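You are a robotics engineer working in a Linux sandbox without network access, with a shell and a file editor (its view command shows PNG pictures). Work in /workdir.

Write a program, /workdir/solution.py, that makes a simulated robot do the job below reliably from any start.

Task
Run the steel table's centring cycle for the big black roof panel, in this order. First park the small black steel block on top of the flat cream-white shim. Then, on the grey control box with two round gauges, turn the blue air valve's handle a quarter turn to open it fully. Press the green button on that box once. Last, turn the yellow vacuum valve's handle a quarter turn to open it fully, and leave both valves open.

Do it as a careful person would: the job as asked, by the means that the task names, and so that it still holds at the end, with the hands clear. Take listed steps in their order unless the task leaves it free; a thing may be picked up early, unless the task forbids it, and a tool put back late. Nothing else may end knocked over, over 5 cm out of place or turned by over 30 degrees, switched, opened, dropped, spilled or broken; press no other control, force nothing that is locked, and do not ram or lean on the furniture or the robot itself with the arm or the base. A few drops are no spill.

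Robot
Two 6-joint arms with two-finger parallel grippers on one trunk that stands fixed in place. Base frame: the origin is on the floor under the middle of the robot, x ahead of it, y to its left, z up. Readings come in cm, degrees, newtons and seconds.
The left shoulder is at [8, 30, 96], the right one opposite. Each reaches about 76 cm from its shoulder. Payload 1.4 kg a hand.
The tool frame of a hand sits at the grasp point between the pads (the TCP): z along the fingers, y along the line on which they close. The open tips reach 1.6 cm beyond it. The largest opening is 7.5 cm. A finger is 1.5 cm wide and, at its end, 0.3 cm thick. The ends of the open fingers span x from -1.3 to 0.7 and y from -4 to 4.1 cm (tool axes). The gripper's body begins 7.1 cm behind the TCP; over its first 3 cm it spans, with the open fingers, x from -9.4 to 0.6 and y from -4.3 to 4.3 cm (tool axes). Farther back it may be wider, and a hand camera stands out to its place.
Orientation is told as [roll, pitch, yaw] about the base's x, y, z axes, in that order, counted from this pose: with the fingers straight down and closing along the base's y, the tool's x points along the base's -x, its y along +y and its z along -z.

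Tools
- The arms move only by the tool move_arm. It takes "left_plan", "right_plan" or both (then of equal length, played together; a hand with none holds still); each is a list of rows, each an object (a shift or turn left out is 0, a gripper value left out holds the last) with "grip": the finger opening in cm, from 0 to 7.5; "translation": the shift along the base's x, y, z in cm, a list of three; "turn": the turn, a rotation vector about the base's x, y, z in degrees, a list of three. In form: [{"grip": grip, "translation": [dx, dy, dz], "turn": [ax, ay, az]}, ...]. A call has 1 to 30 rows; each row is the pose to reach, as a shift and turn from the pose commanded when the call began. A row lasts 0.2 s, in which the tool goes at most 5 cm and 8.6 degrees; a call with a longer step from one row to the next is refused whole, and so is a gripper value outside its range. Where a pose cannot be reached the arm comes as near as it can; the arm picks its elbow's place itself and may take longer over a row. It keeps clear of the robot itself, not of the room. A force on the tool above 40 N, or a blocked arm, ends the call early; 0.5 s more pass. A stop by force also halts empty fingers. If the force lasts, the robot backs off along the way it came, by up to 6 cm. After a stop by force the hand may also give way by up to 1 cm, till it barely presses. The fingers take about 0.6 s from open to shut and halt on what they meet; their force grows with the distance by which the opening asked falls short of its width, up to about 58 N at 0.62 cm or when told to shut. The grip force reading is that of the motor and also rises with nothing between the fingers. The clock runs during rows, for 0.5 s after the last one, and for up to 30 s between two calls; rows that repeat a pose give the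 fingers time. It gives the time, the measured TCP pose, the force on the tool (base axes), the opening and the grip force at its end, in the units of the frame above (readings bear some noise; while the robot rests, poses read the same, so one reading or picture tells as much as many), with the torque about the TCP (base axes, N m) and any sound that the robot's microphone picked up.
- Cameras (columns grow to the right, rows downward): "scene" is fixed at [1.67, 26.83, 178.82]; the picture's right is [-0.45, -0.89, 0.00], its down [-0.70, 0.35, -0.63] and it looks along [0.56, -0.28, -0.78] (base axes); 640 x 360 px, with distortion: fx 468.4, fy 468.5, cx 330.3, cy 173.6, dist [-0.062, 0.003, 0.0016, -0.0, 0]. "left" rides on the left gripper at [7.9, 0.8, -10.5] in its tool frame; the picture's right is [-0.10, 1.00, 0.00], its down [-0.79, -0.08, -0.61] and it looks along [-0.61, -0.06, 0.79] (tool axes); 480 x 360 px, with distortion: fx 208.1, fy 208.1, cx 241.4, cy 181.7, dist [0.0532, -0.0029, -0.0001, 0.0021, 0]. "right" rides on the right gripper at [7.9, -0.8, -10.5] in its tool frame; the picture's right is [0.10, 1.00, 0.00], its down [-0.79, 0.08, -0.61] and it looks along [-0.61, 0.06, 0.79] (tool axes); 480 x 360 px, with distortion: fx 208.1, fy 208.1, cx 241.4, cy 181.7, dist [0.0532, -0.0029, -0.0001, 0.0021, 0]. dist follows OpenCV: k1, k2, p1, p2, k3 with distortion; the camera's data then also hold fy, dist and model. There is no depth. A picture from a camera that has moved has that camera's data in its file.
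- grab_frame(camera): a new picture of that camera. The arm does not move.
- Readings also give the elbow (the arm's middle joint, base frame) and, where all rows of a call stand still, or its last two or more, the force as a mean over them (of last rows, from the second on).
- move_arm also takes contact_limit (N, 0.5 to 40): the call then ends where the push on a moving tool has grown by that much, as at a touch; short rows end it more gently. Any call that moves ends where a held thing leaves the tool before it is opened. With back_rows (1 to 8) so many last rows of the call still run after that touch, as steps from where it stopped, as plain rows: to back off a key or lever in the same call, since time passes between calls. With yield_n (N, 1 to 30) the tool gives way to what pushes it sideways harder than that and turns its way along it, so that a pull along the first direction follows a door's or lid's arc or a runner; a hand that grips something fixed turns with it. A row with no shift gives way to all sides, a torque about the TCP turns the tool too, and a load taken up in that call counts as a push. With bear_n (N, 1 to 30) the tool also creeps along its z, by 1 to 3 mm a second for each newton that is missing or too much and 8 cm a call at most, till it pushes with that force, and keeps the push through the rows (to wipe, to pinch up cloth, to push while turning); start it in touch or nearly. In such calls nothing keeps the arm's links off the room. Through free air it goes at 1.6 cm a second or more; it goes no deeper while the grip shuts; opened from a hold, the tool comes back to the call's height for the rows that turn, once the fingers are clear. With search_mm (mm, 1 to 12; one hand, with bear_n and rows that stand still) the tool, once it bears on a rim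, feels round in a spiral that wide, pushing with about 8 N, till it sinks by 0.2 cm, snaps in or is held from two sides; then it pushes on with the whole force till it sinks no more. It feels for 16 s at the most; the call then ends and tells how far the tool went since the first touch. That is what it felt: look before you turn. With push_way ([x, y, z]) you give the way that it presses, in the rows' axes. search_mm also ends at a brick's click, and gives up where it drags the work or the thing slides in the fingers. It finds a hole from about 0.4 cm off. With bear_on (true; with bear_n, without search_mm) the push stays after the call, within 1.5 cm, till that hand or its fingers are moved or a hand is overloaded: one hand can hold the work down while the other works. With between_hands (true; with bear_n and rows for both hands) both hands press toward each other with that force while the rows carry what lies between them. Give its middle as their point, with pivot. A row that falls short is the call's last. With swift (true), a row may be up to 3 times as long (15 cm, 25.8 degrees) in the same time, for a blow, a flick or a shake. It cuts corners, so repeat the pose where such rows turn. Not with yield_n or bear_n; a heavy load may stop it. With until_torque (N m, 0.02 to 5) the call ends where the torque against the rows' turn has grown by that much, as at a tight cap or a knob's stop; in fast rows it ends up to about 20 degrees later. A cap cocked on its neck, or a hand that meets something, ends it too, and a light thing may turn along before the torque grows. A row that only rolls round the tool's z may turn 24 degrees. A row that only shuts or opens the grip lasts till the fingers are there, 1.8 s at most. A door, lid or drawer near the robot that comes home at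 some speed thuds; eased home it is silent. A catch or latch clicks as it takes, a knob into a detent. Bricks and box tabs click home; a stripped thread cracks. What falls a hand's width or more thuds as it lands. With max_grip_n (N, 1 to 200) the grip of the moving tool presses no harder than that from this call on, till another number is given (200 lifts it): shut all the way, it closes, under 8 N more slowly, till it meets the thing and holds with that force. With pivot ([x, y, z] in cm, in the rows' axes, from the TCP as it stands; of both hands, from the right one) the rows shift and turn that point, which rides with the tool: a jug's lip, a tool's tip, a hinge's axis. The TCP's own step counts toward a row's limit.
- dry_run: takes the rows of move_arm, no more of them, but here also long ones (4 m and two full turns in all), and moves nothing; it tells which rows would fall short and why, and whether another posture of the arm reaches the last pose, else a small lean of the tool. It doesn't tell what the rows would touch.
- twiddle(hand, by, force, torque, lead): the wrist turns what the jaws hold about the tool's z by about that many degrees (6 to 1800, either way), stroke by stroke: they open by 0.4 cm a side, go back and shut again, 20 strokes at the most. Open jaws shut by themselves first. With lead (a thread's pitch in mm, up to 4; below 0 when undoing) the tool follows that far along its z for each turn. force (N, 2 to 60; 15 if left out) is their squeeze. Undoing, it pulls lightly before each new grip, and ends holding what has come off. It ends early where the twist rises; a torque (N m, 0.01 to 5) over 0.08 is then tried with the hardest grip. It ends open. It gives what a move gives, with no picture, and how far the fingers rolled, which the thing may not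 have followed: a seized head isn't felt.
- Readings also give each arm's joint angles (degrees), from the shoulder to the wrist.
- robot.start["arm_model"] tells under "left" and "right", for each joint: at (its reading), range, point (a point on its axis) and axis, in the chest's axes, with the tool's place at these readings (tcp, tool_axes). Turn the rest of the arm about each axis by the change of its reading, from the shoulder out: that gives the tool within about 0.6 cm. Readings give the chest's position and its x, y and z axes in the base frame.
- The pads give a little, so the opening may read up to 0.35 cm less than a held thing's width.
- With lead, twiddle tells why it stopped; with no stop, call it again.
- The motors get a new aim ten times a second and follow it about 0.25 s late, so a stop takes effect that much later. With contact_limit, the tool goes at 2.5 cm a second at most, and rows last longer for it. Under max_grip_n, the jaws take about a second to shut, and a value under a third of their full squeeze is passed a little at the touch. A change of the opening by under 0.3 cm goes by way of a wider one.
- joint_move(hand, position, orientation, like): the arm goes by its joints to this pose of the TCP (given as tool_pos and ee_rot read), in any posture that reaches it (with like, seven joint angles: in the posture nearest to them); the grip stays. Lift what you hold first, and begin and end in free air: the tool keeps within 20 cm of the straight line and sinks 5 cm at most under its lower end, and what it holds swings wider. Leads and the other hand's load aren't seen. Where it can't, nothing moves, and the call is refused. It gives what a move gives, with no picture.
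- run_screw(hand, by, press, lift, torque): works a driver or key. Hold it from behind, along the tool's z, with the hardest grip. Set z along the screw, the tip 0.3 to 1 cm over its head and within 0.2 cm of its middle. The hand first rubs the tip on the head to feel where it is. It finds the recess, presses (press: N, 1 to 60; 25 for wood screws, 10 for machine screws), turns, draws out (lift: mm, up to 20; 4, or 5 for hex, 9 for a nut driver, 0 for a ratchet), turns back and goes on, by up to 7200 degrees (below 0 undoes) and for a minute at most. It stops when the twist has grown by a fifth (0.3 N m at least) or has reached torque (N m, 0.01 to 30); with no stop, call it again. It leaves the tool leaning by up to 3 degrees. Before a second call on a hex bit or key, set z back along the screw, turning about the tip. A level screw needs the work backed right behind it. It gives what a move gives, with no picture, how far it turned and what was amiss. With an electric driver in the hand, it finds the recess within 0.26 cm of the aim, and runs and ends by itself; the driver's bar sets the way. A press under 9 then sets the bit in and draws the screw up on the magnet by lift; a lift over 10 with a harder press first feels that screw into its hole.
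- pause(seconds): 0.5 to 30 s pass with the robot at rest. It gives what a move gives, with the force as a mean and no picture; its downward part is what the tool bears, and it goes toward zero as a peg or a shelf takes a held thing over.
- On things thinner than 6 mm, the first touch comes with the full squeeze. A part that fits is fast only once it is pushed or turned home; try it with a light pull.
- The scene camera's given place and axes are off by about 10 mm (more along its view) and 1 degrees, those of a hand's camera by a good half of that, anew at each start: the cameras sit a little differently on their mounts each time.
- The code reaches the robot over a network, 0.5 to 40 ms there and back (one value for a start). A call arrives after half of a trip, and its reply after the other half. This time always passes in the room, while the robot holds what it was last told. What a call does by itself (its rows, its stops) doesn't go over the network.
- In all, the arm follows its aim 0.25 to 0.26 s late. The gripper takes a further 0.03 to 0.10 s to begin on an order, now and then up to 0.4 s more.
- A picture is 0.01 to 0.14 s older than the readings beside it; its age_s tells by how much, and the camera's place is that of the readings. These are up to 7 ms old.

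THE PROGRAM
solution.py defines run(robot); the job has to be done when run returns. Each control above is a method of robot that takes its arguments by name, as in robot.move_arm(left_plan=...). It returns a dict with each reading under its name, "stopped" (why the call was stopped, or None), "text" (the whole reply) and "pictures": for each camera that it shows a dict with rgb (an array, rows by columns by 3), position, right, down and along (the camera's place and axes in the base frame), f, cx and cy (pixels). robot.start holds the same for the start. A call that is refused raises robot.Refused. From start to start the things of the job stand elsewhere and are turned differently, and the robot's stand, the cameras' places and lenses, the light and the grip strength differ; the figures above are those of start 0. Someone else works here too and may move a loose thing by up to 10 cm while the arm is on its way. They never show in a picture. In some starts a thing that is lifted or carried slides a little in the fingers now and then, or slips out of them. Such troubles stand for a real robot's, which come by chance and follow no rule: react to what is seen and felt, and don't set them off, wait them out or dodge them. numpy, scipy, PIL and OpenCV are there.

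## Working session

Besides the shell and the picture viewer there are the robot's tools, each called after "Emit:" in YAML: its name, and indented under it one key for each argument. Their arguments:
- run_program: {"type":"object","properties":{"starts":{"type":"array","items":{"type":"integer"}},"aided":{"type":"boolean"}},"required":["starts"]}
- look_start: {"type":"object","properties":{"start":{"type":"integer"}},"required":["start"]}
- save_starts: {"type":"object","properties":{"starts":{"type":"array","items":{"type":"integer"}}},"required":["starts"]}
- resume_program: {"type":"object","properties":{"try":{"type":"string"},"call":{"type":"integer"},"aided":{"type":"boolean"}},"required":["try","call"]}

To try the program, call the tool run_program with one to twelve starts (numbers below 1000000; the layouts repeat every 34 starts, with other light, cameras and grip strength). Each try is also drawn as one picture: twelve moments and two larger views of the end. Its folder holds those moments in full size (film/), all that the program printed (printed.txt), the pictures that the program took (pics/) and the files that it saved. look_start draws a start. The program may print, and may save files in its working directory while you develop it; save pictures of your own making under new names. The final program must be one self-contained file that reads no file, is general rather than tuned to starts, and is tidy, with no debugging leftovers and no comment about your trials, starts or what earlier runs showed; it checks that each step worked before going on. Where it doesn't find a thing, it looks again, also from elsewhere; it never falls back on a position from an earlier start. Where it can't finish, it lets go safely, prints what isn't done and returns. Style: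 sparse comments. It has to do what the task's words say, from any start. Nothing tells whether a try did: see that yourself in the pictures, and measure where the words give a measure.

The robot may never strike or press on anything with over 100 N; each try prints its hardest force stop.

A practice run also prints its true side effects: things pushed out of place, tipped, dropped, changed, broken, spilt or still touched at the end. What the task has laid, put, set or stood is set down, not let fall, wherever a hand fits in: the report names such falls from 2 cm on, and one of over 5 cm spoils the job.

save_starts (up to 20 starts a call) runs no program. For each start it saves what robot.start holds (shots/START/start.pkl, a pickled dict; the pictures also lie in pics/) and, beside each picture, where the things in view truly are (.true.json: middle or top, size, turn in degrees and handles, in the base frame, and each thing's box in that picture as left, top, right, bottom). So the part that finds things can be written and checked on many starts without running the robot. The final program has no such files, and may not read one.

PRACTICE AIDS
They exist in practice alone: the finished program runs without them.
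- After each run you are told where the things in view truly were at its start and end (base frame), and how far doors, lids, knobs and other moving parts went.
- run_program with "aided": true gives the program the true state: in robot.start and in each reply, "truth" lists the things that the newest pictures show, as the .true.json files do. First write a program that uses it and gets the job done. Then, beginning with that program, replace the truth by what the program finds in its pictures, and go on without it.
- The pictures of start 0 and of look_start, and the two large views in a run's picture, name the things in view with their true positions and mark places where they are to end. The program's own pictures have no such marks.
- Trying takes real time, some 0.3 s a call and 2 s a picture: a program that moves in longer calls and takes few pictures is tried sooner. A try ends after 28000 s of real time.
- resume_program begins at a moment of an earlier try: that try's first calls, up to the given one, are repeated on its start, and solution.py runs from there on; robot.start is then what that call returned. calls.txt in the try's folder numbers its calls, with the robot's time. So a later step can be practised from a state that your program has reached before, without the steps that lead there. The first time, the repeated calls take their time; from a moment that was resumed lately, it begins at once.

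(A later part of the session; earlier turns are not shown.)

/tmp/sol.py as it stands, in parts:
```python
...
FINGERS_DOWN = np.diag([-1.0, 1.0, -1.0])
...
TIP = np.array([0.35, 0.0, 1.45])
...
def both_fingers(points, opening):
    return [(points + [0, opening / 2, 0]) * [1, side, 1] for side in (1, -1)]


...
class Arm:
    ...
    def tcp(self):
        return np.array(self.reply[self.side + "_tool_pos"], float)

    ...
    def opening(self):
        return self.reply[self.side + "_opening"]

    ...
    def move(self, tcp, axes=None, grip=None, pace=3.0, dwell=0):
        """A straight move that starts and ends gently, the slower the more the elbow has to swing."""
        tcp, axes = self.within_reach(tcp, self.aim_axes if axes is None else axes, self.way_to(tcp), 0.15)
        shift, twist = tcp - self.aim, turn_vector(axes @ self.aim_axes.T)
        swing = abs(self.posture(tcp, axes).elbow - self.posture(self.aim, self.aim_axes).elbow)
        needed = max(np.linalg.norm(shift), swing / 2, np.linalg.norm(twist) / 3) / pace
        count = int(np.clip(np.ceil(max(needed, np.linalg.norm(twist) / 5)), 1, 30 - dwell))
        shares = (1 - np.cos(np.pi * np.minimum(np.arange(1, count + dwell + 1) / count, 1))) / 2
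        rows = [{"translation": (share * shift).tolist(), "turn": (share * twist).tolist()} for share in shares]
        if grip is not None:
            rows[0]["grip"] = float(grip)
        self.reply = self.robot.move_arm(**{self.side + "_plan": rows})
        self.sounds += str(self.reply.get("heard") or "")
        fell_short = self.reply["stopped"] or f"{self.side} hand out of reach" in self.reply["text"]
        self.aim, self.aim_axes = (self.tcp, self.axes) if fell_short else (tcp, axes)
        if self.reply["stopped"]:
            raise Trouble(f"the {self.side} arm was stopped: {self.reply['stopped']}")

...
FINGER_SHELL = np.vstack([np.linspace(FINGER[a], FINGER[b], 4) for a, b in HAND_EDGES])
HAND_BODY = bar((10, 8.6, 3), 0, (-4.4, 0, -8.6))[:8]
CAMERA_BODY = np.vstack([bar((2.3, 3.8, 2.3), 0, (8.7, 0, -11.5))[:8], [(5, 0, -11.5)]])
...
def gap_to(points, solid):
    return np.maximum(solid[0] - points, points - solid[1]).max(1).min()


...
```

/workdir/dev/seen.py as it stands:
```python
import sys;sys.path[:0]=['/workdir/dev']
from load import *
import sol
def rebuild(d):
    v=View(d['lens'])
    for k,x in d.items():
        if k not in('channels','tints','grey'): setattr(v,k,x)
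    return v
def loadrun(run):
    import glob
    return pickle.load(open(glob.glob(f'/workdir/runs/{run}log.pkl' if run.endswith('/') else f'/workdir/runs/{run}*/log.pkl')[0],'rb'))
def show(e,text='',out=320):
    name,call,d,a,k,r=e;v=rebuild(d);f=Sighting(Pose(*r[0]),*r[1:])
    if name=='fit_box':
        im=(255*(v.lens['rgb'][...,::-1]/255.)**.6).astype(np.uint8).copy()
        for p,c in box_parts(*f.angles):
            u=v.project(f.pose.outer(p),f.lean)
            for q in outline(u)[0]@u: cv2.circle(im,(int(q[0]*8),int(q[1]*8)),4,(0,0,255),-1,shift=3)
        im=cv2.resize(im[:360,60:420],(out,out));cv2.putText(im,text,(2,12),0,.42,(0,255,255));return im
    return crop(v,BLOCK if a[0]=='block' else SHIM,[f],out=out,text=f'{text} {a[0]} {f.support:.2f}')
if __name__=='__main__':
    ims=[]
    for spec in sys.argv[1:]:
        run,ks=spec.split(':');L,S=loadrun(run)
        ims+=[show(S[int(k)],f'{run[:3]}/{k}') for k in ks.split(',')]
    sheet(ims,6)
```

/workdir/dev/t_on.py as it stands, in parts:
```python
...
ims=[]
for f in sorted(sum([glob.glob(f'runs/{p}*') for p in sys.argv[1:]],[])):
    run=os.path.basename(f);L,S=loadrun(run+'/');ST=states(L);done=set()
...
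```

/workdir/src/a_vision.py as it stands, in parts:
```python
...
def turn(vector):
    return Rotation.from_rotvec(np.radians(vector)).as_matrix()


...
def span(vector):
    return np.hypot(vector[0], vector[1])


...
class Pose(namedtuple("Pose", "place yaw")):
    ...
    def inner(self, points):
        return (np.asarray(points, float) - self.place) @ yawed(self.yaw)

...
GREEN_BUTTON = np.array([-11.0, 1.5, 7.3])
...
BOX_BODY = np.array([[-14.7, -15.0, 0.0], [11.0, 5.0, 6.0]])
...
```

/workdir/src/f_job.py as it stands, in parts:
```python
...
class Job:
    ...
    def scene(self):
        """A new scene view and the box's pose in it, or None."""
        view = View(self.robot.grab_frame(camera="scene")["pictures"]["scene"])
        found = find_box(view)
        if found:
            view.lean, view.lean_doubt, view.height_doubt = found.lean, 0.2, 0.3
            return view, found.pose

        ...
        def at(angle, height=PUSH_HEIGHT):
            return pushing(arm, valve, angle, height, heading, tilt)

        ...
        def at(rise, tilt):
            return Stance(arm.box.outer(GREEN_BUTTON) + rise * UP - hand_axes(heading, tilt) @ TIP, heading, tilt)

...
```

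```bash
cd /workdir && cat > dev/clear.py <<'E'
import sys;sys.path[:0]=['/workdir/dev']
from seen import *
import glob,os
for f in sorted(sum([glob.glob(f'runs/{p}*') for p in sys.argv[1:]],[])):
    run=os.path.basename(f);L,S=loadrun(run+'/')
    fits=[(e[1],e[5],list(L[e[1]][2]['pictures'])[0]) for e in S if e[0]=='fit_box' and 'tool' in e[2] and L[e[1]][2].get('x',1)]
    clicks=[k for k,l in enumerate(L) if l[0]=='move_arm' and l[2].get('heard')]
    if not clicks: continue
    side=fits[-1][2];out={'red':9,'white':9,'green':9,'top':9,'camtop':9};zs=[];lead=0
    shut=[k for k,l in enumerate(L) if l[0]=='move_arm' and side+'_plan' in l[1] and l[2][side+'_opening']<1]
    for k in shut:
        r=L[k][2];p=[x for x in fits if x[0]<k and x[2]==side][-1][1];box=Pose(*p[0])
        ax=turn(p[1])@Rotation.from_euler('xyz',r[side+'_ee_rot'],degrees=True).as_matrix()@FINGERS_DOWN
        P=box.inner(np.array(r[side+'_tool_pos'])+np.vstack(both_fingers(FINGER_SHELL,0)+[HAND_BODY,CAMERA_BODY])@ax.T)
        for n,y in(('red',-3.5),('white',-8.5),('green',1.5)):
            if n=='green' and abs(k-clicks[0])<6: continue
            out[n]=min(out[n],np.maximum(np.hypot(P[:,0]+11,P[:,1]-y)-1.3,P[:,2]-7.3).min())
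        out['top']=min(out['top'],gap_to(P[:-9],BOX_BODY));out['camtop']=min(out['camtop'],gap_to(P[-9:],BOX_BODY))
        tip=box.inner(np.array(r[side+'_tool_pos'])+ax@TIP)
        if min(span(tip),span(tip-[0,-9.5,0]))<5.5 and tip[2]<10 and np.linalg.norm(r[side+'_force'])>8: zs.append(tip[2])
        if k==clicks[0]: at=tip-GREEN_BUTTON
    print(run[4:],side[0],' '.join(f'{n}{v:.1f}' for n,v in out.items()),f'push z {min(zs):.1f}-{max(zs):.1f}','press',at.round(1),'last ang',fits[-1][1][2].round(0),'min sup',min(np.sort(x[1][3])[-3:].mean() for x in fits).round(2))
E
python3 dev/clear.py 011 012 013 014 015 | sed 's/  */ /g;s/start//'
```

```text
27 l red2.8 white2.2 green2.5 top0.5 camtop3.5 push z 6.7-7.6 press [-0.1 -0.1 -0.2] last ang [90. 88.] min sup 0.66
28 r red1.4 white0.4 green2.6 top-0.0 camtop0.6 push z 6.5-8.7 press [ 0.4 0.8 -0.2] last ang [90. 91.] min sup 0.58
31 r red1.7 white1.4 green2.4 top0.1 camtop1.7 push z 6.4-7.8 press [ 0.3 0.6 -0.1] last ang [91. 91.] min sup 0.73
10 l red2.5 white2.0 green2.3 top-0.5 camtop2.8 push z 6.5-7.7 press [ 0. -0.1 -1.6] last ang [89. 88.] min sup 0.62
13 l red2.6 white2.0 green2.4 top-0.3 camtop2.4 push z 6.8-8.0 press [-0. -0. -1.4] last ang [89. 88.] min sup 0.62
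30 l red2.5 white2.0 green2.3 top-0.2 camtop2.3 push z 7.0-7.8 press [-0. -0. -1.3] last ang [90. 89.] min sup 0.55
36 l red2.7 white2.2 green2.6 top0.6 camtop2.9 push z 6.9-7.7 press [ 0.2 -0. -0.2] last ang [91. 90.] min sup 0.67
103 l red2.7 white2.4 green2.6 top-0.2 camtop4.5 push z 6.9-7.7 press [ 0. -0. -1.3] last ang [91. 89.] min sup 0.58
105 l red2.8 white2.3 green2.6 top0.7 camtop4.1 push z 7.5-7.6 press [-0.1 0.1 -0.3] last ang [91. 89.] min sup 0.72
106 l red2.7 white2.4 green2.5 top0.6 camtop3.3 push z 7.2-7.6 press [-0. 0. -0.2] last ang [91. 89.] min sup 0.77
107 l red2.7 white2.1 green2.5 top0.7 camtop3.0 push z 7.4-7.6 press [-0. -0.1 -0.3] last ang [89. 88.] min sup 0.74
108 l red2.8 white2.2 green2.6 top0.7 camtop3.1 push z 6.9-7.7 press [ 0. -0.1 -0.2] last ang [90. 89.] min sup 0.7
109 l red2.8 white2.2 green2.5 top0.7 camtop3.0 push z 7.2-7.7 press [-0.1 0. -0.3] last ang [90. 88.] min sup 0.62
111 l red3.0 white2.4 green2.4 top0.4 camtop3.5 push z 6.9-7.9 press [-0. -0. -0.2] last ang [90. 89.] min sup 0.59
110 l red2.7 white2.2 green2.0 top-0.3 camtop2.4 push z 6.8-8.0 press [ 0. -0. -1.4] last ang [90. 89.] min sup 0.6
113 l red2.9 white2.2 green2.5 top0.7 camtop4.0 push z 6.9-7.7 press [-0.1 0.1 -0.2] last ang [91. 89.] min sup 0.72
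114 l red2.8 white2.5 green2.6 top0.4 camtop4.0 push z 7.0-7.8 press [ 0.1 0.1 -0.1] last ang [91. 89.] min sup 0.7
116 l red2.8 white2.3 green2.6 top0.8 camtop3.1 push z 7.4-7.9 press [ 0. 0.1 -0.2] last ang [88. 88.] min sup 0.65
117 l red2.7 white2.2 green2.5 top-0.4 camtop3.8 push z 6.9-7.7 press [-0. -0. -1.5] last ang [89. 87.] min sup 0.63
118 l red2.8 white2.3 green2.5 top0.6 camtop3.5 push z 7.4-7.7 press [ 0. -0. -0.2] last ang [92. 90.] min sup 0.71
119 l red2.4 white1.9 green2.3 top-0.1 camtop2.4 push z 7.3-8.0 press [-0.1 0. -1.3] last ang [91. 89.] min sup 0.61
120 l red2.8 white2.2 green2.5 top0.6 camtop3.0 push z 7.4-7.8 press [ 0. 0.2 -0.1] last ang [91. 89.] min sup 0.68
121 l red2.8 white2.3 green2.6 top0.8 camtop3.7 push z 7.0-7.7 press [ 0. 0.1 -0.3] last ang [90. 89.] min sup 0.77
122 l red2.8 white2.4 green2.6 top0.7 camtop3.5 push z 7.4-7.6 press [ 0. -0. -0.2] last ang [91. 90.] min sup 0.75
123 l red2.7 white2.2 green2.2 top0.3 camtop2.3 push z 6.9-7.9 press [ 0.1 0.1 -0.2] last ang [90. 88.] min sup 0.63
124 l red2.8 white2.4 green2.6 top0.1 camtop4.6 push z 7.3-8.0 press [-0. -0. -1.1] last ang [91. 90.] min sup 0.58
125 l red2.7 white2.0 green2.5 top-0.2 camtop2.8 push z 6.7-7.7 press [-0.1 -0.1 -1.3] last ang [90. 89.] min sup 0.63
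126 l red2.8 white2.3 green2.6 top0.6 camtop3.4 push z 7.4-7.7 press [ 0. -0. -0.3] last ang [89. 88.] min sup 0.72
```

```bash
cd /workdir; ls; ls dev src; wc -l src/*.py; cat src/f_job.py
```

```text
all.txt
dev
old
pics
runs
shots
solution.py
src
start0
v
dev:
boxfit.py
build.sh
clear.py
e1.py
e2.py
e3.py
e4.py
e5.py
ed.py
exp2.py
fing.pkl
fing.py
fing2.py
kin.py
kin0.py
lay.py
lib0.py
load.py
mkset.py
mont.py
seen.py
spy.py
sum.py
t_hand.py
t_j.py
t_near.py
t_on.py
t_plan.py
t_scene.py
t_set.py
tr.sh
truecam.py
vis.py

src:
a_vision.py
b_loose.py
c_camera.py
d_arm.py
e_plan.py
f_job.py
  324 src/a_vision.py
  147 src/b_loose.py
   72 src/c_camera.py
  151 src/d_arm.py
  104 src/e_plan.py
  451 src/f_job.py
 1249 total


# The job. Loose things are remembered in the box's frame, which every camera can see.

CARRY_HEIGHT = 3.3
PARKED_WITHIN = np.array([1.2, 0.85])
BOX_MIDDLE = np.array([-4.0, -4.5, 8.0])


class Job:
    def __init__(self, robot):
        self.robot = robot
        self.arms = [Arm(robot, side) for side in ("left", "right")]
        self.poses, self.clutter, self.decoys = {}, [], []
        self.angles = np.zeros(2)
        self.carrier = None

    def use(self, arm):
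        for other in self.arms:
            if other is not arm and other is not self.carrier:
                other.withdraw()
        return arm

    def by_distance(self, point):
        return sorted(self.arms, key=lambda arm: span(arm.box.outer(point) - arm.base))

    def scene(self):
        """A new scene view and the box's pose in it, or None."""
        view = View(self.robot.grab_frame(camera="scene")["pictures"]["scene"])
        found = find_box(view)
        if found:
            view.lean, view.lean_doubt, view.height_doubt = found.lean, 0.2, 0.3
            return view, found.pose

    # Finding things

    def box_views(self):
        yield View(self.robot.start["pictures"]["scene"])
        yield View(self.robot.grab_frame(camera="scene")["pictures"]["scene"])
        for way, arm in itertools.product((0, -35, 35), self.arms):
            yield self.use(arm).overlook(arm.base + 56 * towards(way), height=26)

    def locate_box(self):
        for arm in self.arms:
            arm.go(arm.rest_stance(), grip=WIDE_OPEN)
        found = next(filter(None, map(find_box, self.box_views())), None)
        if not found:
            raise Trouble("the control box was not found")
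        for arm in self.arms:
            arm.box = Pose(np.r_[found.pose.place[:2], TABLE + 0.5], found.pose.yaw)

    def learn_box(self, arm):
        """Ties an arm's readings to the box, which also tells how its hand truly leans."""
        for back, height in ((20, 22), (14, 27), (28, 20)):
            if not arm.knows_box and not arm.dazzled:
                view = self.use(arm).overlook(arm.box.outer(BOX_MIDDLE), back, height)
                found = fit_box(view, arm.box, self.angles, (1.5, 0.7), slide=50)
                if found.support.mean() > 0.45:
                    arm.adopt(found)
        arm.dazzled = not arm.knows_box

    def table_views(self):
        spots = [(-3, -34, 0), (-3, -22, 0), (-3, -50, 0)]
        for k, (spot, (back, height)) in enumerate(itertools.product(spots, ((18, 22), (10, 24)))):
            if k % 3 == 0:
                self.use(None)
                yield from filter(None, [self.scene()])
            for arm in self.by_distance(spot)[:1 + (k > 0)]:
                if arm is not self.carrier and span(arm.box.outer(spot) - arm.base) < 72:
                    self.learn_box(arm)
                    yield self.use(arm).overlook(arm.box.outer(spot), back, height), arm.box

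    def survey(self, *things):
        """Looks from one place after another till each thing is seen very well, or fairly well more than once."""
        def evidence(pose, sightings):
            backing = sum(max(support - FAINT, 0) for other, support in sightings if span(other.place - pose.place) < 3)
            return backing - 0.2 * sum(span(place - pose.place) < 3 for place in self.decoys)

        wanted = {thing.name: (thing, []) for thing in things}
        for k, (view, box) in enumerate(self.table_views()):
            self.note_clutter(view, box)
            for thing, sightings in list(wanted.values()):
                sightings += [(box.inner_pose(found.pose), found.support) for found in search_table(view, thing, box)]
                total, _, pose = max(((evidence(pose, sightings), own, pose) for pose, own in sightings),
                                     key=lambda entry: entry[:2], default=(0, 0, None))
                if total > max(0.36 - 0.05 * k, 0.15):
                    self.poses[thing.name] = pose._replace(place=pose.place * [1, 1, 0])
                    del wanted[thing.name]
            if not wanted:
                return
        raise Trouble(" and ".join(wanted) + " not found")

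    def note_clutter(self, view, box):
        """Remembers brass parts on the table, to keep the fingers off them."""
        places = [box.inner(place) for place, area in view.patches("yellow", 0.22, box.place[2] + 0.9) if 0.5 < area < 9]
        places = [p for p in places if np.all(p[:2] > FREE_TABLE[0]) and np.all(p[:2] < FREE_TABLE[1] - [0, 3])]
        if places:
            self.clutter = [Obstacle(place, 1.5, 1.7) for place in places]

    def miss_on_shim(self):
        """How far the block stands from the shim's middle, as a share of what is allowed."""
        return span(self.poses[SHIM.name].inner(self.poses[BLOCK.name].place)[:2] / PARKED_WITHIN)

    def raised(self, thing):
        return thing is BLOCK and self.miss_on_shim() < 2

    def pose_for(self, arm, thing):
        pose = self.poses[thing.name]
        return arm.box.outer_pose(pose._replace(place=pose.place + UP * SHIM.size[2] * self.raised(thing)))

    def note(self, box, thing, pose):
        pose = box.inner_pose(pose)
        self.poses[thing.name] = pose._replace(place=pose.place * [1, 1, 0])

    def sight(self, arm, thing, view, weight=1.0):
        """Looks for a thing where it was, then round about. A small miss is the arm's, a large one a moved thing."""
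        known = self.pose_for(arm, thing)
        model = RAISED_BLOCK if self.raised(thing) else thing
        found = sight_again(view, model, known, 2.5)
        if found.support < SURE:
            others = [sight_near(view, model, known.place, 2.5)] + search_table(view, thing, arm.box, known.place)
            found = max([found] + [other for other in others if other.support > max(found.support + 0.1, LIKELY)],
                        key=lambda fit: fit.support)
        miss, turned = found.pose.place - known.place, wrapped(found.pose.yaw - known.yaw, 180)
        if found.support < (FAINT if span(miss) < 1.5 and abs(turned) < 8 else LIKELY):
            return None
        if span(miss) < 2.8 and abs(turned) < 15:
            self.note(arm.box, thing, known._replace(yaw=known.yaw + turned / 2))
            arm.box = arm.box._replace(place=arm.box.place + weight * miss)
        else:
            self.note(arm.box, thing, Pose(found.pose.place, known.yaw + turned))
        return found

    def sight_block(self, arm, weight=1.0):
        """Looks at the block, and at the shim too if it should stand on that; says whether it was seen."""
        view, block = arm.look(), self.pose_for(arm, BLOCK)
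        self.note_clutter(view, arm.box)
        if self.raised(BLOCK):
            beside = copy.copy(view)
            beside.hidden = view.hidden.copy()
            beside.hide(view.project(block.outer(corners(BLOCK) * 1.1)))
            shim = self.sight(arm, SHIM, beside)
            if shim:
                place = place_on_shim(view, shim, block.yaw)
                if place is not None:
                    self.note(arm.box, BLOCK, Pose(place, block.yaw))
                    return True
                weight = 0.0
        found = self.sight(arm, BLOCK, view, weight)
        if found and not weight:
            self.note(arm.box, BLOCK, found.pose)
        return bool(found)

    # Block onto shim

    def shim_top(self):
        shim = self.poses[SHIM.name]
        return shim._replace(place=shim.place + UP * SHIM.size[2])

    def relay_spot(self):
        """A free place on the table that both arms reach well."""
        taken = [self.poses[SHIM.name].place] + [obstacle.place for obstacle in self.clutter]
        spots = [np.array([x, y, 0.0]) for x in range(-10, 6, 2) for y in range(-60, -21, 2)]
        spot = min(spots, key=lambda spot: max(span(arm.box.outer(spot) - arm.base) for arm in self.arms)
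                   + 4 * sum(max(9 - span(spot - place), 0) for place in taken))
        return Pose(spot, 0.0)

    def plan(self):
        """The arm, hold and heading for the next pick, and whether that arm can go on to the shim."""
        block, shim = self.poses[BLOCK.name], self.poses[SHIM.name]
        around = self.clutter + [Obstacle(shim.place, 2.3, SHIM.size[2])] * int(span(block.place - shim.place) > 3)
        options = []
        for arm, (hold, cost) in itertools.product(self.arms, list(holds())):
            picking, heading = best_pick(arm, hold, arm.box.outer_pose(block), around)
            if picking < HOPELESS:
                direct = best_place(arm, hold, arm.box.outer_pose(self.shim_top()), self.clutter)[0]
                cost += picking + 8 * arm.dazzled
                options.append((cost + direct, arm, hold, heading, True))
                relay = self.relay_spot()
                if direct > 5 and span(relay.place - block.place) > 4:
                    placing = best_place(arm, hold, arm.box.outer_pose(relay), around, 0)[0]
                    options.append((cost + placing + 7, arm, hold, heading, False))
        best = min(options, key=lambda option: option[0], default=[HOPELESS])
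        if best[0] >= HOPELESS:
            raise Trouble("the block or the shim is out of reach")
        return best[1:]

    def pick(self, arm, hold, heading):
        """Grips the block; returns the hold, or None if the block was not as planned."""
        planned = self.poses[BLOCK.name]
        opening = room_for(hold._replace(yaw=(hold.yaw + wrapped(-heading - hold.yaw, 180) / 2)))

        def grasp():
            block = self.pose_for(arm, BLOCK)
            return holding(hold, block.place, block.yaw + heading)

        def as_planned(weight):
            if not self.sight_block(arm, weight):
                self.decoys.append(planned.place)
                arm.rise()
                self.survey(BLOCK)
                return False
            block = self.poses[BLOCK.name]
            return span(block.place - planned.place) < 1.0 and abs(wrapped(block.yaw - planned.yaw)) < 12

        self.use(arm).travel(arm.above(grasp(), 7, 2), WIDE_OPEN)
        if not as_planned(1.0):
            return None
        arm.go(arm.above(grasp(), 3.5), grip=opening, pace=1.2, dwell=1)
        if not as_planned(0.6):
            return None
        arm.settle(arm.above(grasp(), 3.5).tcp, 0.3, 1.5, 1.5)
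        arm.shift_to(grasp(), pace=0.6)
        arm.settle(grasp().tcp, 0.25, 0.6, 0.35)
        if arm.tcp[2] > grasp().tcp[2] + 0.8:
            return None
        self.carrier = arm
        arm.move(arm.aim, grip=0, dwell=3)
        foot = arm.true_axes.T @ (self.pose_for(arm, BLOCK).place - arm.tcp)
        hold = self.check_hold(arm, hold._replace(foot=foot * [1, 0, 1]), arm.look(), 0.6)
        arm.box = arm.box._replace(place=arm.box.place + UP * (arm.true_axes @ (hold.foot - foot)))
        return hold

    def holds_block(self, arm):
        return 2.3 < arm.opening < 5.2

    def check_hold(self, arm, hold, view, weight=0.5):
        """Measures how the block sits in the fingers now, and hides it in the view."""
        if not self.holds_block(arm):
            raise Trouble("the block is not in the fingers")

        def block():
            return Pose(arm.tcp + arm.true_axes @ hold.foot, arm.heading + hold.yaw)

        held = copy.copy(view)
        held.lean_doubt, held.height_doubt = 3.0, 1.0
        found = sight_again(held, RAISED_BLOCK, block(), 1.5, 0.5)
        slide = ((turn(found.lean) @ view.tool).T @ (found.pose.place - view.pivot) - hold.foot) * [1, 0, 1]
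        if found.support > LIKELY and np.linalg.norm(slide) < 2:
            hold = hold._replace(foot=hold.foot + weight * slide)
        view.hide(view.project(block().outer(corners(BLOCK) * 1.05)))
        return hold

    def hover(self, arm, hold, stance):
        """Carries the block to a stance, and returns the hold and the view there."""
        arm.shift_to(stance, pace=1.2)
        arm.settle(stance.tcp, 0.8, 0.7, 0.8)
        view = arm.look()
        return self.check_hold(arm, hold, view), view

    def carry(self, arm, hold, direct):
        """Takes the block low over the table and sets it on the shim, else on a place between the arms."""
        lifted = arm.above(Stance(arm.tcp, arm.heading, hold.tilt), CARRY_HEIGHT - arm.box.inner(arm.tcp + arm.true_axes @ hold.foot)[2])
        arm.go(arm.above(lifted, 0.8), pace=0.8)
        arm.settle(lifted.tcp, 2.0, 0.6, 1.0)
        for _ in range(5):
            planned = self.shim_top() if direct else self.relay_spot()
            target = arm.box.outer_pose(planned)
            cost, heading, extra = best_place(arm, hold, target, self.clutter, float(direct))
            if cost >= HOPELESS:
                if not direct:
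                    break
                direct = False
                continue
            heading += target.yaw
            over = arm.above(holding(hold, target.place, heading, extra), CARRY_HEIGHT - 0.3 * direct)
            hold, view = self.hover(arm, hold, over)
            if direct and not self.sight(arm, SHIM, view):
                hold, view = self.hover(arm, hold, over._replace(tcp=over.tcp - 9 * towards(arm.box.yaw)))
                if not self.sight(arm, SHIM, view):
                    self.survey(SHIM)
                hold, view = self.hover(arm, hold, over)
            if not direct or span(self.shim_top().place - planned.place) < 0.5:
                goal = arm.box.outer_pose(planned)
                self.set_down(arm, holding(hold, goal.place, heading, extra), room_for(hold))
                self.note(arm.box, BLOCK, Pose(goal.place, heading + hold.yaw))
                return direct
        raise Trouble("no place to set the block down")

    def set_down(self, arm, stance, opening):
        """The last moves drop the allowance for the load, so the hand stays put as the block's weight leaves it."""
        low = stance._replace(tcp=stance.tcp + 1.0 * UP)
        arm.settle(np.r_[low.tcp[:2], arm.tcp[2]], 0.6, 2, 2)
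        arm.shift_to(low, pace=0.4)
        arm.settle(low.tcp, 0.2, 2.0, 1.5)
        if not self.holds_block(arm):
            raise Trouble("the block is not in the fingers")
        arm.go(stance._replace(tcp=stance.tcp - 0.9 * UP), pace=0.3)
        while arm.aim[2] - arm.tcp[2] > -0.5 and arm.aim[2] > stance.tcp[2] - 3:
            arm.move(arm.aim - 0.5 * UP, pace=0.3)
        self.let_go(arm, opening)
        arm.go(arm.above(stance, 4), pace=0.8)
        arm.go(arm.above(stance, 7, 2), grip=WIDE_OPEN, pace=1.5, dwell=1)

    def let_go(self, arm, opening):
        arm.move(arm.aim + 0.4 * UP, grip=opening, dwell=3)
        self.carrier = None

    def recover(self):
        """Empties the hand without letting the block fall."""
        arm = self.carrier
        if arm:
            if self.holds_block(arm):
                tilt = np.degrees(np.arccos(-arm.true_axes[2, 2]))
                tips = (arm.tcp + arm.true_axes @ TIP - arm.box.place)[2]
                arm.go(Stance(arm.tcp - (tips + 0.3) * UP, arm.heading, tilt), pace=0.4)
            self.let_go(arm, min(max(arm.opening + 1.5, 4.5), WIDE_OPEN))
        for arm in self.arms:
            arm.rise()

    def park_block(self):
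        self.survey(BLOCK, SHIM)
        trouble, placings = "the block would not stay on the shim", 0
        for _ in range(12):
            try:
                arm, hold, heading, direct = self.plan()
                if not arm.knows_box and not arm.dazzled:
                    self.learn_box(arm)
                    continue
                hold = self.pick(arm, hold, heading)
                if hold and self.carry(arm, hold, direct):
                    if not self.sight_block(arm):
                        arm.go(arm.above(Stance(arm.tcp, arm.heading, hold.tilt - 8), 4, 4), dwell=1)
                        if not self.sight_block(arm):
                            self.survey(BLOCK)
                    if self.miss_on_shim() < min(1 + 0.2 * placings, 1.4):
                        return
                    placings += 1
            except Trouble as error:
                trouble = error
                self.recover()
                self.survey(BLOCK, SHIM)
        raise Trouble(trouble)

    # The control box

    def box_arm(self):
        arm = self.by_distance(BOX_MIDDLE)[0]
        self.learn_box(arm)
        return self.use(arm)

    def sight_box(self, arm):
        view = arm.look()
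        view.lean_doubt = 1.0
        found = fit_box(view, arm.box, self.angles, (0.8, 0.2))
        if np.sort(found.support)[-3:].mean() < 0.5:
            return None
        arm.adopt(found)
        self.angles = np.where(found.support[:2] > 0.45, found.angles, self.angles)
        return found

    def read_handle(self, arm, valve):
        for back, height in ((9, 8), (5, 11), (14, 12)):
            middle = arm.box.outer(BOX_MIDDLE)
            arm.travel(arm.above(Stance(middle, arm.way_to(middle), 38), height, back), 0)
            found = self.sight_box(arm)
            if found and found.support[valve.index] > 0.45:
                return self.angles[valve.index]
        raise Trouble(f"the {valve.name} cannot be seen")

    def push_handle(self, arm, valve):
        """Sweeps the shut fingers round the valve till the handle meets its stop."""
        cost, heading, tilt = best_push(arm, valve)
        if cost >= HOPELESS:
            raise Trouble(f"the {valve.name} is out of reach")

        def at(angle, height=PUSH_HEIGHT):
            return pushing(arm, valve, angle, height, heading, tilt)

        def swept():
            edge = arm.box.inner(arm.tcp + hand_axes(heading, tilt) @ FRONT_EDGE) - [0, valve.y, 0]
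            return bearing(-edge)

        handle = Pose(np.array([0, valve.y, 0]), self.angles[valve.index])
        solid = np.array([[-5.4, -0.7, 0], [1.0, 0.7, 9.8]])
        first = handle.yaw - next((a for a in range(35, 70, 5) if gap_to(
            handle.inner(hand_points(arm, at(handle.yaw - a), 0)), solid) > 0.9), 70)
        arm.travel(arm.above(at(first), 4.2), 0)
        self.sight_box(arm)
        arm.settle(arm.above(at(first), 4.2).tcp, 0.4, 2, 2)
        arm.shift_to(at(first), pace=0.8)
        arm.settle(at(first).tcp, 0.35, 0.6, 0.5)
        stalls, angle = 0, swept()
        for _ in range(35):
            ahead = at(angle + (13 if angle < 62 else 9))
            ahead.tcp[2] = arm.tcp[2] + 0.7 * (ahead.tcp[2] - arm.tcp[2])
            arm.shift_to(ahead, pace=0.5)
            gain, angle = swept() - angle, swept()
            stalls = stalls + 1 if gain < 2 and angle > 65 else 0
            if stalls == 2 or angle > 100 or np.linalg.norm(arm.aim - arm.tcp) > 9:
                break
        self.angles[valve.index] = min(angle + 10, 90)
        arm.go(at(angle - 22), pace=0.8)
        arm.go(arm.above(at(angle - 22), 4.5), pace=1.5)
        return stalls == 2

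    def open_valve(self, valve):
        arm = self.box_arm()
        self.read_handle(arm, valve)
        for _ in range(4):
            try:
                at_stop = self.push_handle(arm, valve)
            except Trouble:
                at_stop = False
            if self.read_handle(arm, valve) > (85 if at_stop else 88):
                return
        raise Trouble(f"the {valve.name} stands at {self.angles[valve.index]:.0f} degrees")

    def press_button(self):
        arm = self.box_arm()
        heading = arm.way_to(arm.box.outer(GREEN_BUTTON))

        def at(rise, tilt):
            return Stance(arm.box.outer(GREEN_BUTTON) + rise * UP - hand_axes(heading, tilt) @ TIP, heading, tilt)

        tilt = min(range(25, 51, 5), key=lambda tilt: reach_cost(arm, at(3, tilt)) + 0.02 * tilt)
        for attempt in range(3):
            arm.travel(arm.above(at(0, tilt), 3.5), 0)
            self.sight_box(arm)
            arm.shift_to(at(1.2, tilt), pace=0.8)
            self.sight_box(arm)
            arm.settle(np.r_[at(0, tilt).tcp[:2], arm.tcp[2]], 0.2, 1, 1)
            arm.sounds = ""
            arm.move(np.r_[arm.aim[:2], at(-2.2 - 0.6 * attempt, tilt).tcp[2]], pace=0.6, dwell=1)
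            arm.go(arm.above(at(0, tilt), 4), pace=1.5)
            if "click" in arm.sounds:
                self.robot.pause(seconds=4)
                return
        raise Trouble("the green button did not click")


def run(robot):
    job = Job(robot)
    steps = [("find the control box", job.locate_box),
             ("park the block on the shim", job.park_block),
             ("open the air valve", lambda: job.open_valve(AIR)),
             ("press the green button", job.press_button),
             ("open the vacuum valve", lambda: job.open_valve(VACUUM))]
    for k, (_, step) in enumerate(steps):
        try:
            step()
        except (Trouble, robot.Refused) as error:
            print(f"Not done ({error}): " + "; ".join(name for name, _ in steps[k:]))
            break
    else:
        print("Done: the block is on the shim, the green button was pressed and both valves are open.")
    try:
        job.recover()
        job.use(None)
    except (Trouble, robot.Refused) as error:
        print(f"The hands could not be withdrawn: {error}")
```

```bash
cd /workdir; cat src/d_arm.py src/e_plan.py
```

```text
# Moving

Stance = namedtuple("Stance", "tcp heading tilt")
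Posture = namedtuple("Posture", "slack elbow wrist")
TRAVEL_HEIGHT = TABLE + 15
WRIST_STOP = 86.0


class Arm:
    """One arm. Places are in its own readings; `box` and `lean` tie those to what its camera sees."""

    def __init__(self, robot, side):
        self.robot, self.side = robot, side
        self.base = np.array([6.0, 30.0 if side == "left" else -30.0, 96.0])
        self.reply = robot.start
        self.aim, self.aim_axes = self.tcp, self.axes
        self.camera = HandCamera(robot.start["pictures"][side], self.tcp, self.axes)
        self.lean_ahead, self.box = np.zeros(3), None
        self.knows_box = self.dazzled = False
        self.sounds = ""

    @property
    def tcp(self):
        return np.array(self.reply[self.side + "_tool_pos"], float)

    @property
    def axes(self):
        return Rotation.from_euler("xyz", self.reply[self.side + "_ee_rot"], degrees=True).as_matrix() @ FINGERS_DOWN

    @property
    def opening(self):
        return self.reply[self.side + "_opening"]

    @property
    def true_axes(self):
        return turn(self.lean(self.tcp)) @ self.axes

    @property
    def heading(self):
        return bearing(self.true_axes[:, 1]) - 90

    def way_to(self, point):
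        return bearing(point - self.base)

    def lean(self, tcp):
        return yawed(self.way_to(tcp)) @ self.lean_ahead

    def adopt(self, box):
        self.box, self.lean_ahead, self.knows_box = box.pose, yawed(-self.way_to(self.tcp)) @ box.lean, True

    def command_axes(self, stance):
        return turn(self.lean(stance.tcp)).T @ hand_axes(stance.heading, stance.tilt)

    def posture(self, tcp, axes):
        """How far the arm is from full stretch, its elbow's bend and its wrist's pitch."""
        upper, fore = 26.4, 25.22
        wrist = tcp - 16.63 * axes[:, 2] - 4.4 * axes[:, 0] - self.base
        fingers = yawed(-bearing(wrist)) @ axes[:, 2]
        pitch = np.arctan2(-fingers[2], fingers[0])
        out, up = span(wrist) - 2 - 7.4 * np.cos(pitch), wrist[2] + 7.4 * np.sin(pitch)
        length = np.hypot(out, up)
        bend = np.arccos(np.clip((length ** 2 + fore ** 2 - upper ** 2) / (2 * length * fore), -1, 1))
        return Posture(upper + fore - length, 2 * np.degrees(bend), np.degrees(pitch - np.arctan2(out, up) - bend) + 76.2)

    def within_reach(self, tcp, axes, way, slack):
        """The pose, drawn back along a way and tilted outward as far as the arm needs."""
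        for _ in range(300):
            posture = self.posture(tcp, axes)
            if posture.wrist > WRIST_STOP:
                axes = turn(0.3 * np.cross(towards(self.way_to(tcp)), UP)) @ axes
            elif posture.slack < slack:
                tcp = tcp - 0.07 * towards(way)
            else:
                break
        return tcp, axes

    def above(self, stance, rise, back=0.0):
        tcp = stance.tcp + rise * UP - back * towards(stance.heading)
        way = self.way_to(tcp) + np.clip(wrapped(stance.heading - self.way_to(tcp)), -45, 45)
        return stance._replace(tcp=self.within_reach(tcp, self.command_axes(stance), way, 0.8)[0])

    def move(self, tcp, axes=None, grip=None, pace=3.0, dwell=0):
        """A straight move that starts and ends gently, the slower the more the elbow has to swing."""
        tcp, axes = self.within_reach(tcp, self.aim_axes if axes is None else axes, self.way_to(tcp), 0.15)
        shift, twist = tcp - self.aim, turn_vector(axes @ self.aim_axes.T)
        swing = abs(self.posture(tcp, axes).elbow - self.posture(self.aim, self.aim_axes).elbow)
        needed = max(np.linalg.norm(shift), swing / 2, np.linalg.norm(twist) / 3) / pace
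        count = int(np.clip(np.ceil(max(needed, np.linalg.norm(twist) / 5)), 1, 30 - dwell))
        shares = (1 - np.cos(np.pi * np.minimum(np.arange(1, count + dwell + 1) / count, 1))) / 2
        rows = [{"translation": (share * shift).tolist(), "turn": (share * twist).tolist()} for share in shares]
        if grip is not None:
            rows[0]["grip"] = float(grip)
        self.reply = self.robot.move_arm(**{self.side + "_plan": rows})
        self.sounds += str(self.reply.get("heard") or "")
        fell_short = self.reply["stopped"] or f"{self.side} hand out of reach" in self.reply["text"]
        self.aim, self.aim_axes = (self.tcp, self.axes) if fell_short else (tcp, axes)
        if self.reply["stopped"]:
            raise Trouble(f"the {self.side} arm was stopped: {self.reply['stopped']}")

    def go(self, stance, **options):
        self.move(stance.tcp, self.command_axes(stance), **options)

    def shift_to(self, stance, **options):
        """Moves by what the readings lack, so that the arm's present sag and lag carry over."""
        self.move(self.aim + stance.tcp - self.tcp, self.command_axes(stance) @ self.axes.T @ self.aim_axes, **options)

    def settle(self, tcp, level, below, above):
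        """Corrects the place till it is within `level` sideways and these bounds in height."""
        gain, last = np.array([1.0, 1.0, 0.7]), np.zeros(3)
        for _ in range(5):
            miss = tcp - self.tcp
            miss = miss * [span(miss) > level, span(miss) > level, not -above < miss[2] < below]
            if not miss.any():
                break
            gain, last = np.where(miss * last < 0, gain / 2, gain), miss
            self.move(self.aim + gain * np.clip(miss, -1.2, 1.2), pace=0.4)

    def rise(self):
        if self.aim[2] < TRAVEL_HEIGHT - 1:
            self.move(*self.within_reach(np.r_[self.aim[:2], TRAVEL_HEIGHT], self.aim_axes, self.way_to(self.aim), 1.0), pace=2)

    def travel(self, stance, grip=None):
        """Goes to a stance over the top of everything on the table."""
        self.rise()
        high = self.above(stance, max(TRAVEL_HEIGHT - stance.tcp[2], 0))
        self.go(high, grip=grip)
        if high.tcp[2] > stance.tcp[2]:
            self.go(stance, pace=1.5)

    def rest_stance(self):
        return Stance(np.array([32, self.base[1], TRAVEL_HEIGHT]), 0, 25)

    def withdraw(self):
        if span(self.aim - self.rest_stance().tcp) > 1:
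            self.travel(self.rest_stance())

    def overlook(self, point, back=18.0, height=22.0):
        """Takes the camera to where it looks down on a point, and returns the view."""
        way = self.way_to(point)
        out = np.clip(span(point - self.base) - back, 24, 44)
        self.travel(Stance(np.r_[(self.base + out * towards(way))[:2], TABLE + height], way, 32), WIDE_OPEN)
        return self.look()

    def look(self):
        picture = self.robot.grab_frame(camera=self.side)["pictures"][self.side]
        view = self.camera.view(picture, self.opening)
        view.lean = self.lean(self.tcp)
        view.lean_doubt, view.height_doubt = (1.2, 0.4) if self.knows_box else (3.0, 0.6)
        return view


# Planning. A hold is the block's foot in the tool frame, its yaw from the hand's heading, and the hand's tilt.

Hold = namedtuple("Hold", "foot yaw tilt")
Obstacle = namedtuple("Obstacle", "place radius height")
HOPELESS = 40.0
PUSH_RADIUS, PUSH_HEIGHT = 3.8, 7.5
HAND_EDGES = [(0, 1), (0, 2), (1, 3), (2, 4), (3, 5), (4, 6), (6, 7), (7, 8), (5, 8), (5, 6)]
FINGER_SHELL = np.vstack([np.linspace(FINGER[a], FINGER[b], 4) for a, b in HAND_EDGES])
HAND_BODY = bar((10, 8.6, 3), 0, (-4.4, 0, -8.6))[:8]
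CAMERA_BODY = np.vstack([bar((2.3, 3.8, 2.3), 0, (8.7, 0, -11.5))[:8], [(5, 0, -11.5)]])


def dread(gap, least, scale):
    return 3 * np.exp(-max(gap - least, -1) / scale) + HOPELESS * (gap < least)


def gap_to(points, solid):
    return np.maximum(solid[0] - points, points - solid[1]).max(1).min()


def hand_points(arm, stance, opening):
    """The fingers, the gripper's body and last the camera, in the box's frame."""
    points = np.vstack(both_fingers(FINGER_SHELL, opening) + [HAND_BODY, CAMERA_BODY])
    return arm.box.inner(stance.tcp + points @ hand_axes(stance.heading, stance.tilt).T)


def reach_cost(arm, stance):
    askew = abs(wrapped(stance.heading - arm.way_to(stance.tcp)))
    posture = arm.posture(stance.tcp, arm.command_axes(stance))
    slack = min(posture.slack, (WRIST_STOP - posture.wrist) / 4)
    return dread(slack, 0.3, 1.0) + (askew / 50) ** 4 + HOPELESS * (askew > 70)


def stance_cost(arm, stance, opening, obstacles):
    cost = reach_cost(arm, stance)
    if cost < HOPELESS:
        points = hand_points(arm, stance, opening)
        cost += dread(gap_to(points, BOX_BODY), 0.1, 0.5) + dread(points[-len(CAMERA_BODY):, 2].min(), 0.2, 0.5)
        for place, radius, height in obstacles:
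            gap = np.maximum(np.linalg.norm((points - place)[:, :2], axis=1) - radius, points[:, 2] - height).min()
            cost += 1.5 * np.exp(-max(gap, -1) / 0.7)
    return cost


def width_between(hold):
    yaw = np.radians(hold.yaw)
    return abs(BLOCK.size[0] * np.sin(yaw)) + abs(BLOCK.size[1] * np.cos(yaw))


def room_for(hold):
    return min(width_between(hold) + 2.0, WIDE_OPEN)


def holding(hold, foot, heading, extra_tilt=0):
    """The stance that has the block's foot at a place."""
    tilt = hold.tilt + extra_tilt
    return Stance(foot - hand_axes(heading, tilt) @ hold.foot, heading, tilt)


def holds():
    for yaw, tilt, (ahead, tips) in itertools.product((0, 90), (30, 35, 40, 44, 47, 50, 52), ((0.2, 0.5), (0.9, 0.7))):
        axes = hand_axes(0, tilt)
        yield Hold(axes.T @ [ahead, 0, (axes @ TIP)[2] - tips], yaw, tilt), 0.02 * (tilt - 30) + 0.6 * ahead + yaw / 300


def best_pick(arm, hold, block, obstacles):
    """(cost, heading from the block's yaw); a hand a little askew turns the block as it closes."""
    options = []
    for side, askew in itertools.product((0, 180), (0, -7, 7, -14, 14, -21, 21)):
        stance = holding(hold, block.place, block.yaw - hold.yaw + side + askew)
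        opening = room_for(hold._replace(yaw=hold.yaw - askew / 2))
        options.append((stance_cost(arm, stance, opening, obstacles) + (askew / 10) ** 2, side + askew - hold.yaw))
    return min(options)


def best_place(arm, hold, target, obstacles, lengthwise=1.0):
    """(cost, heading from the target's yaw, extra tilt); the block had best lie along the shim."""
    options = []
    for across, extra in itertools.product(range(-180, 180, 6), (0, 3)):
        heading = target.yaw + across - hold.yaw
        if abs(wrapped(heading - arm.way_to(target.place))) < 75:
            cost = stance_cost(arm, holding(hold, target.place, heading, extra), room_for(hold), obstacles)
            options.append((cost + 0.3 * extra + lengthwise * 0.025 * abs(wrapped(across, 180)), across - hold.yaw, extra))
    return min(options)


def best_push(arm, valve):
    """Heading and tilt with which the shut fingers can sweep a handle round, pushing with their side or front."""
    radial = arm.way_to(arm.box.outer([0, valve.y, 0]))
    options = []
    for heading, tilt in itertools.product(radial + np.arange(-45, 21, 5), range(36, 47, 2)):
        cost = max(reach_cost(arm, pushing(arm, valve, angle, PUSH_HEIGHT, heading, tilt)) for angle in (-45, 20, 60, 100))
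        backwards = max(abs(wrapped(arm.box.yaw - 90 - heading)) - 85, 0)
        options.append((cost + 0.05 * (tilt - 36) + (backwards / 25) ** 2 + 0.003 * abs(heading - radial), heading, tilt))
    return min(options)


def pushing(arm, valve, angle, height, heading, tilt):
    """The stance with the fingers' front edge at an angle round a valve, and their tips at a height."""
    axes = hand_axes(heading, tilt)
    offset = np.r_[(axes @ FRONT_EDGE)[:2], (axes @ TIP)[2]]
    return Stance(arm.box.outer([0, valve.y, height] - PUSH_RADIUS * towards(angle)) - offset, heading, tilt)
```

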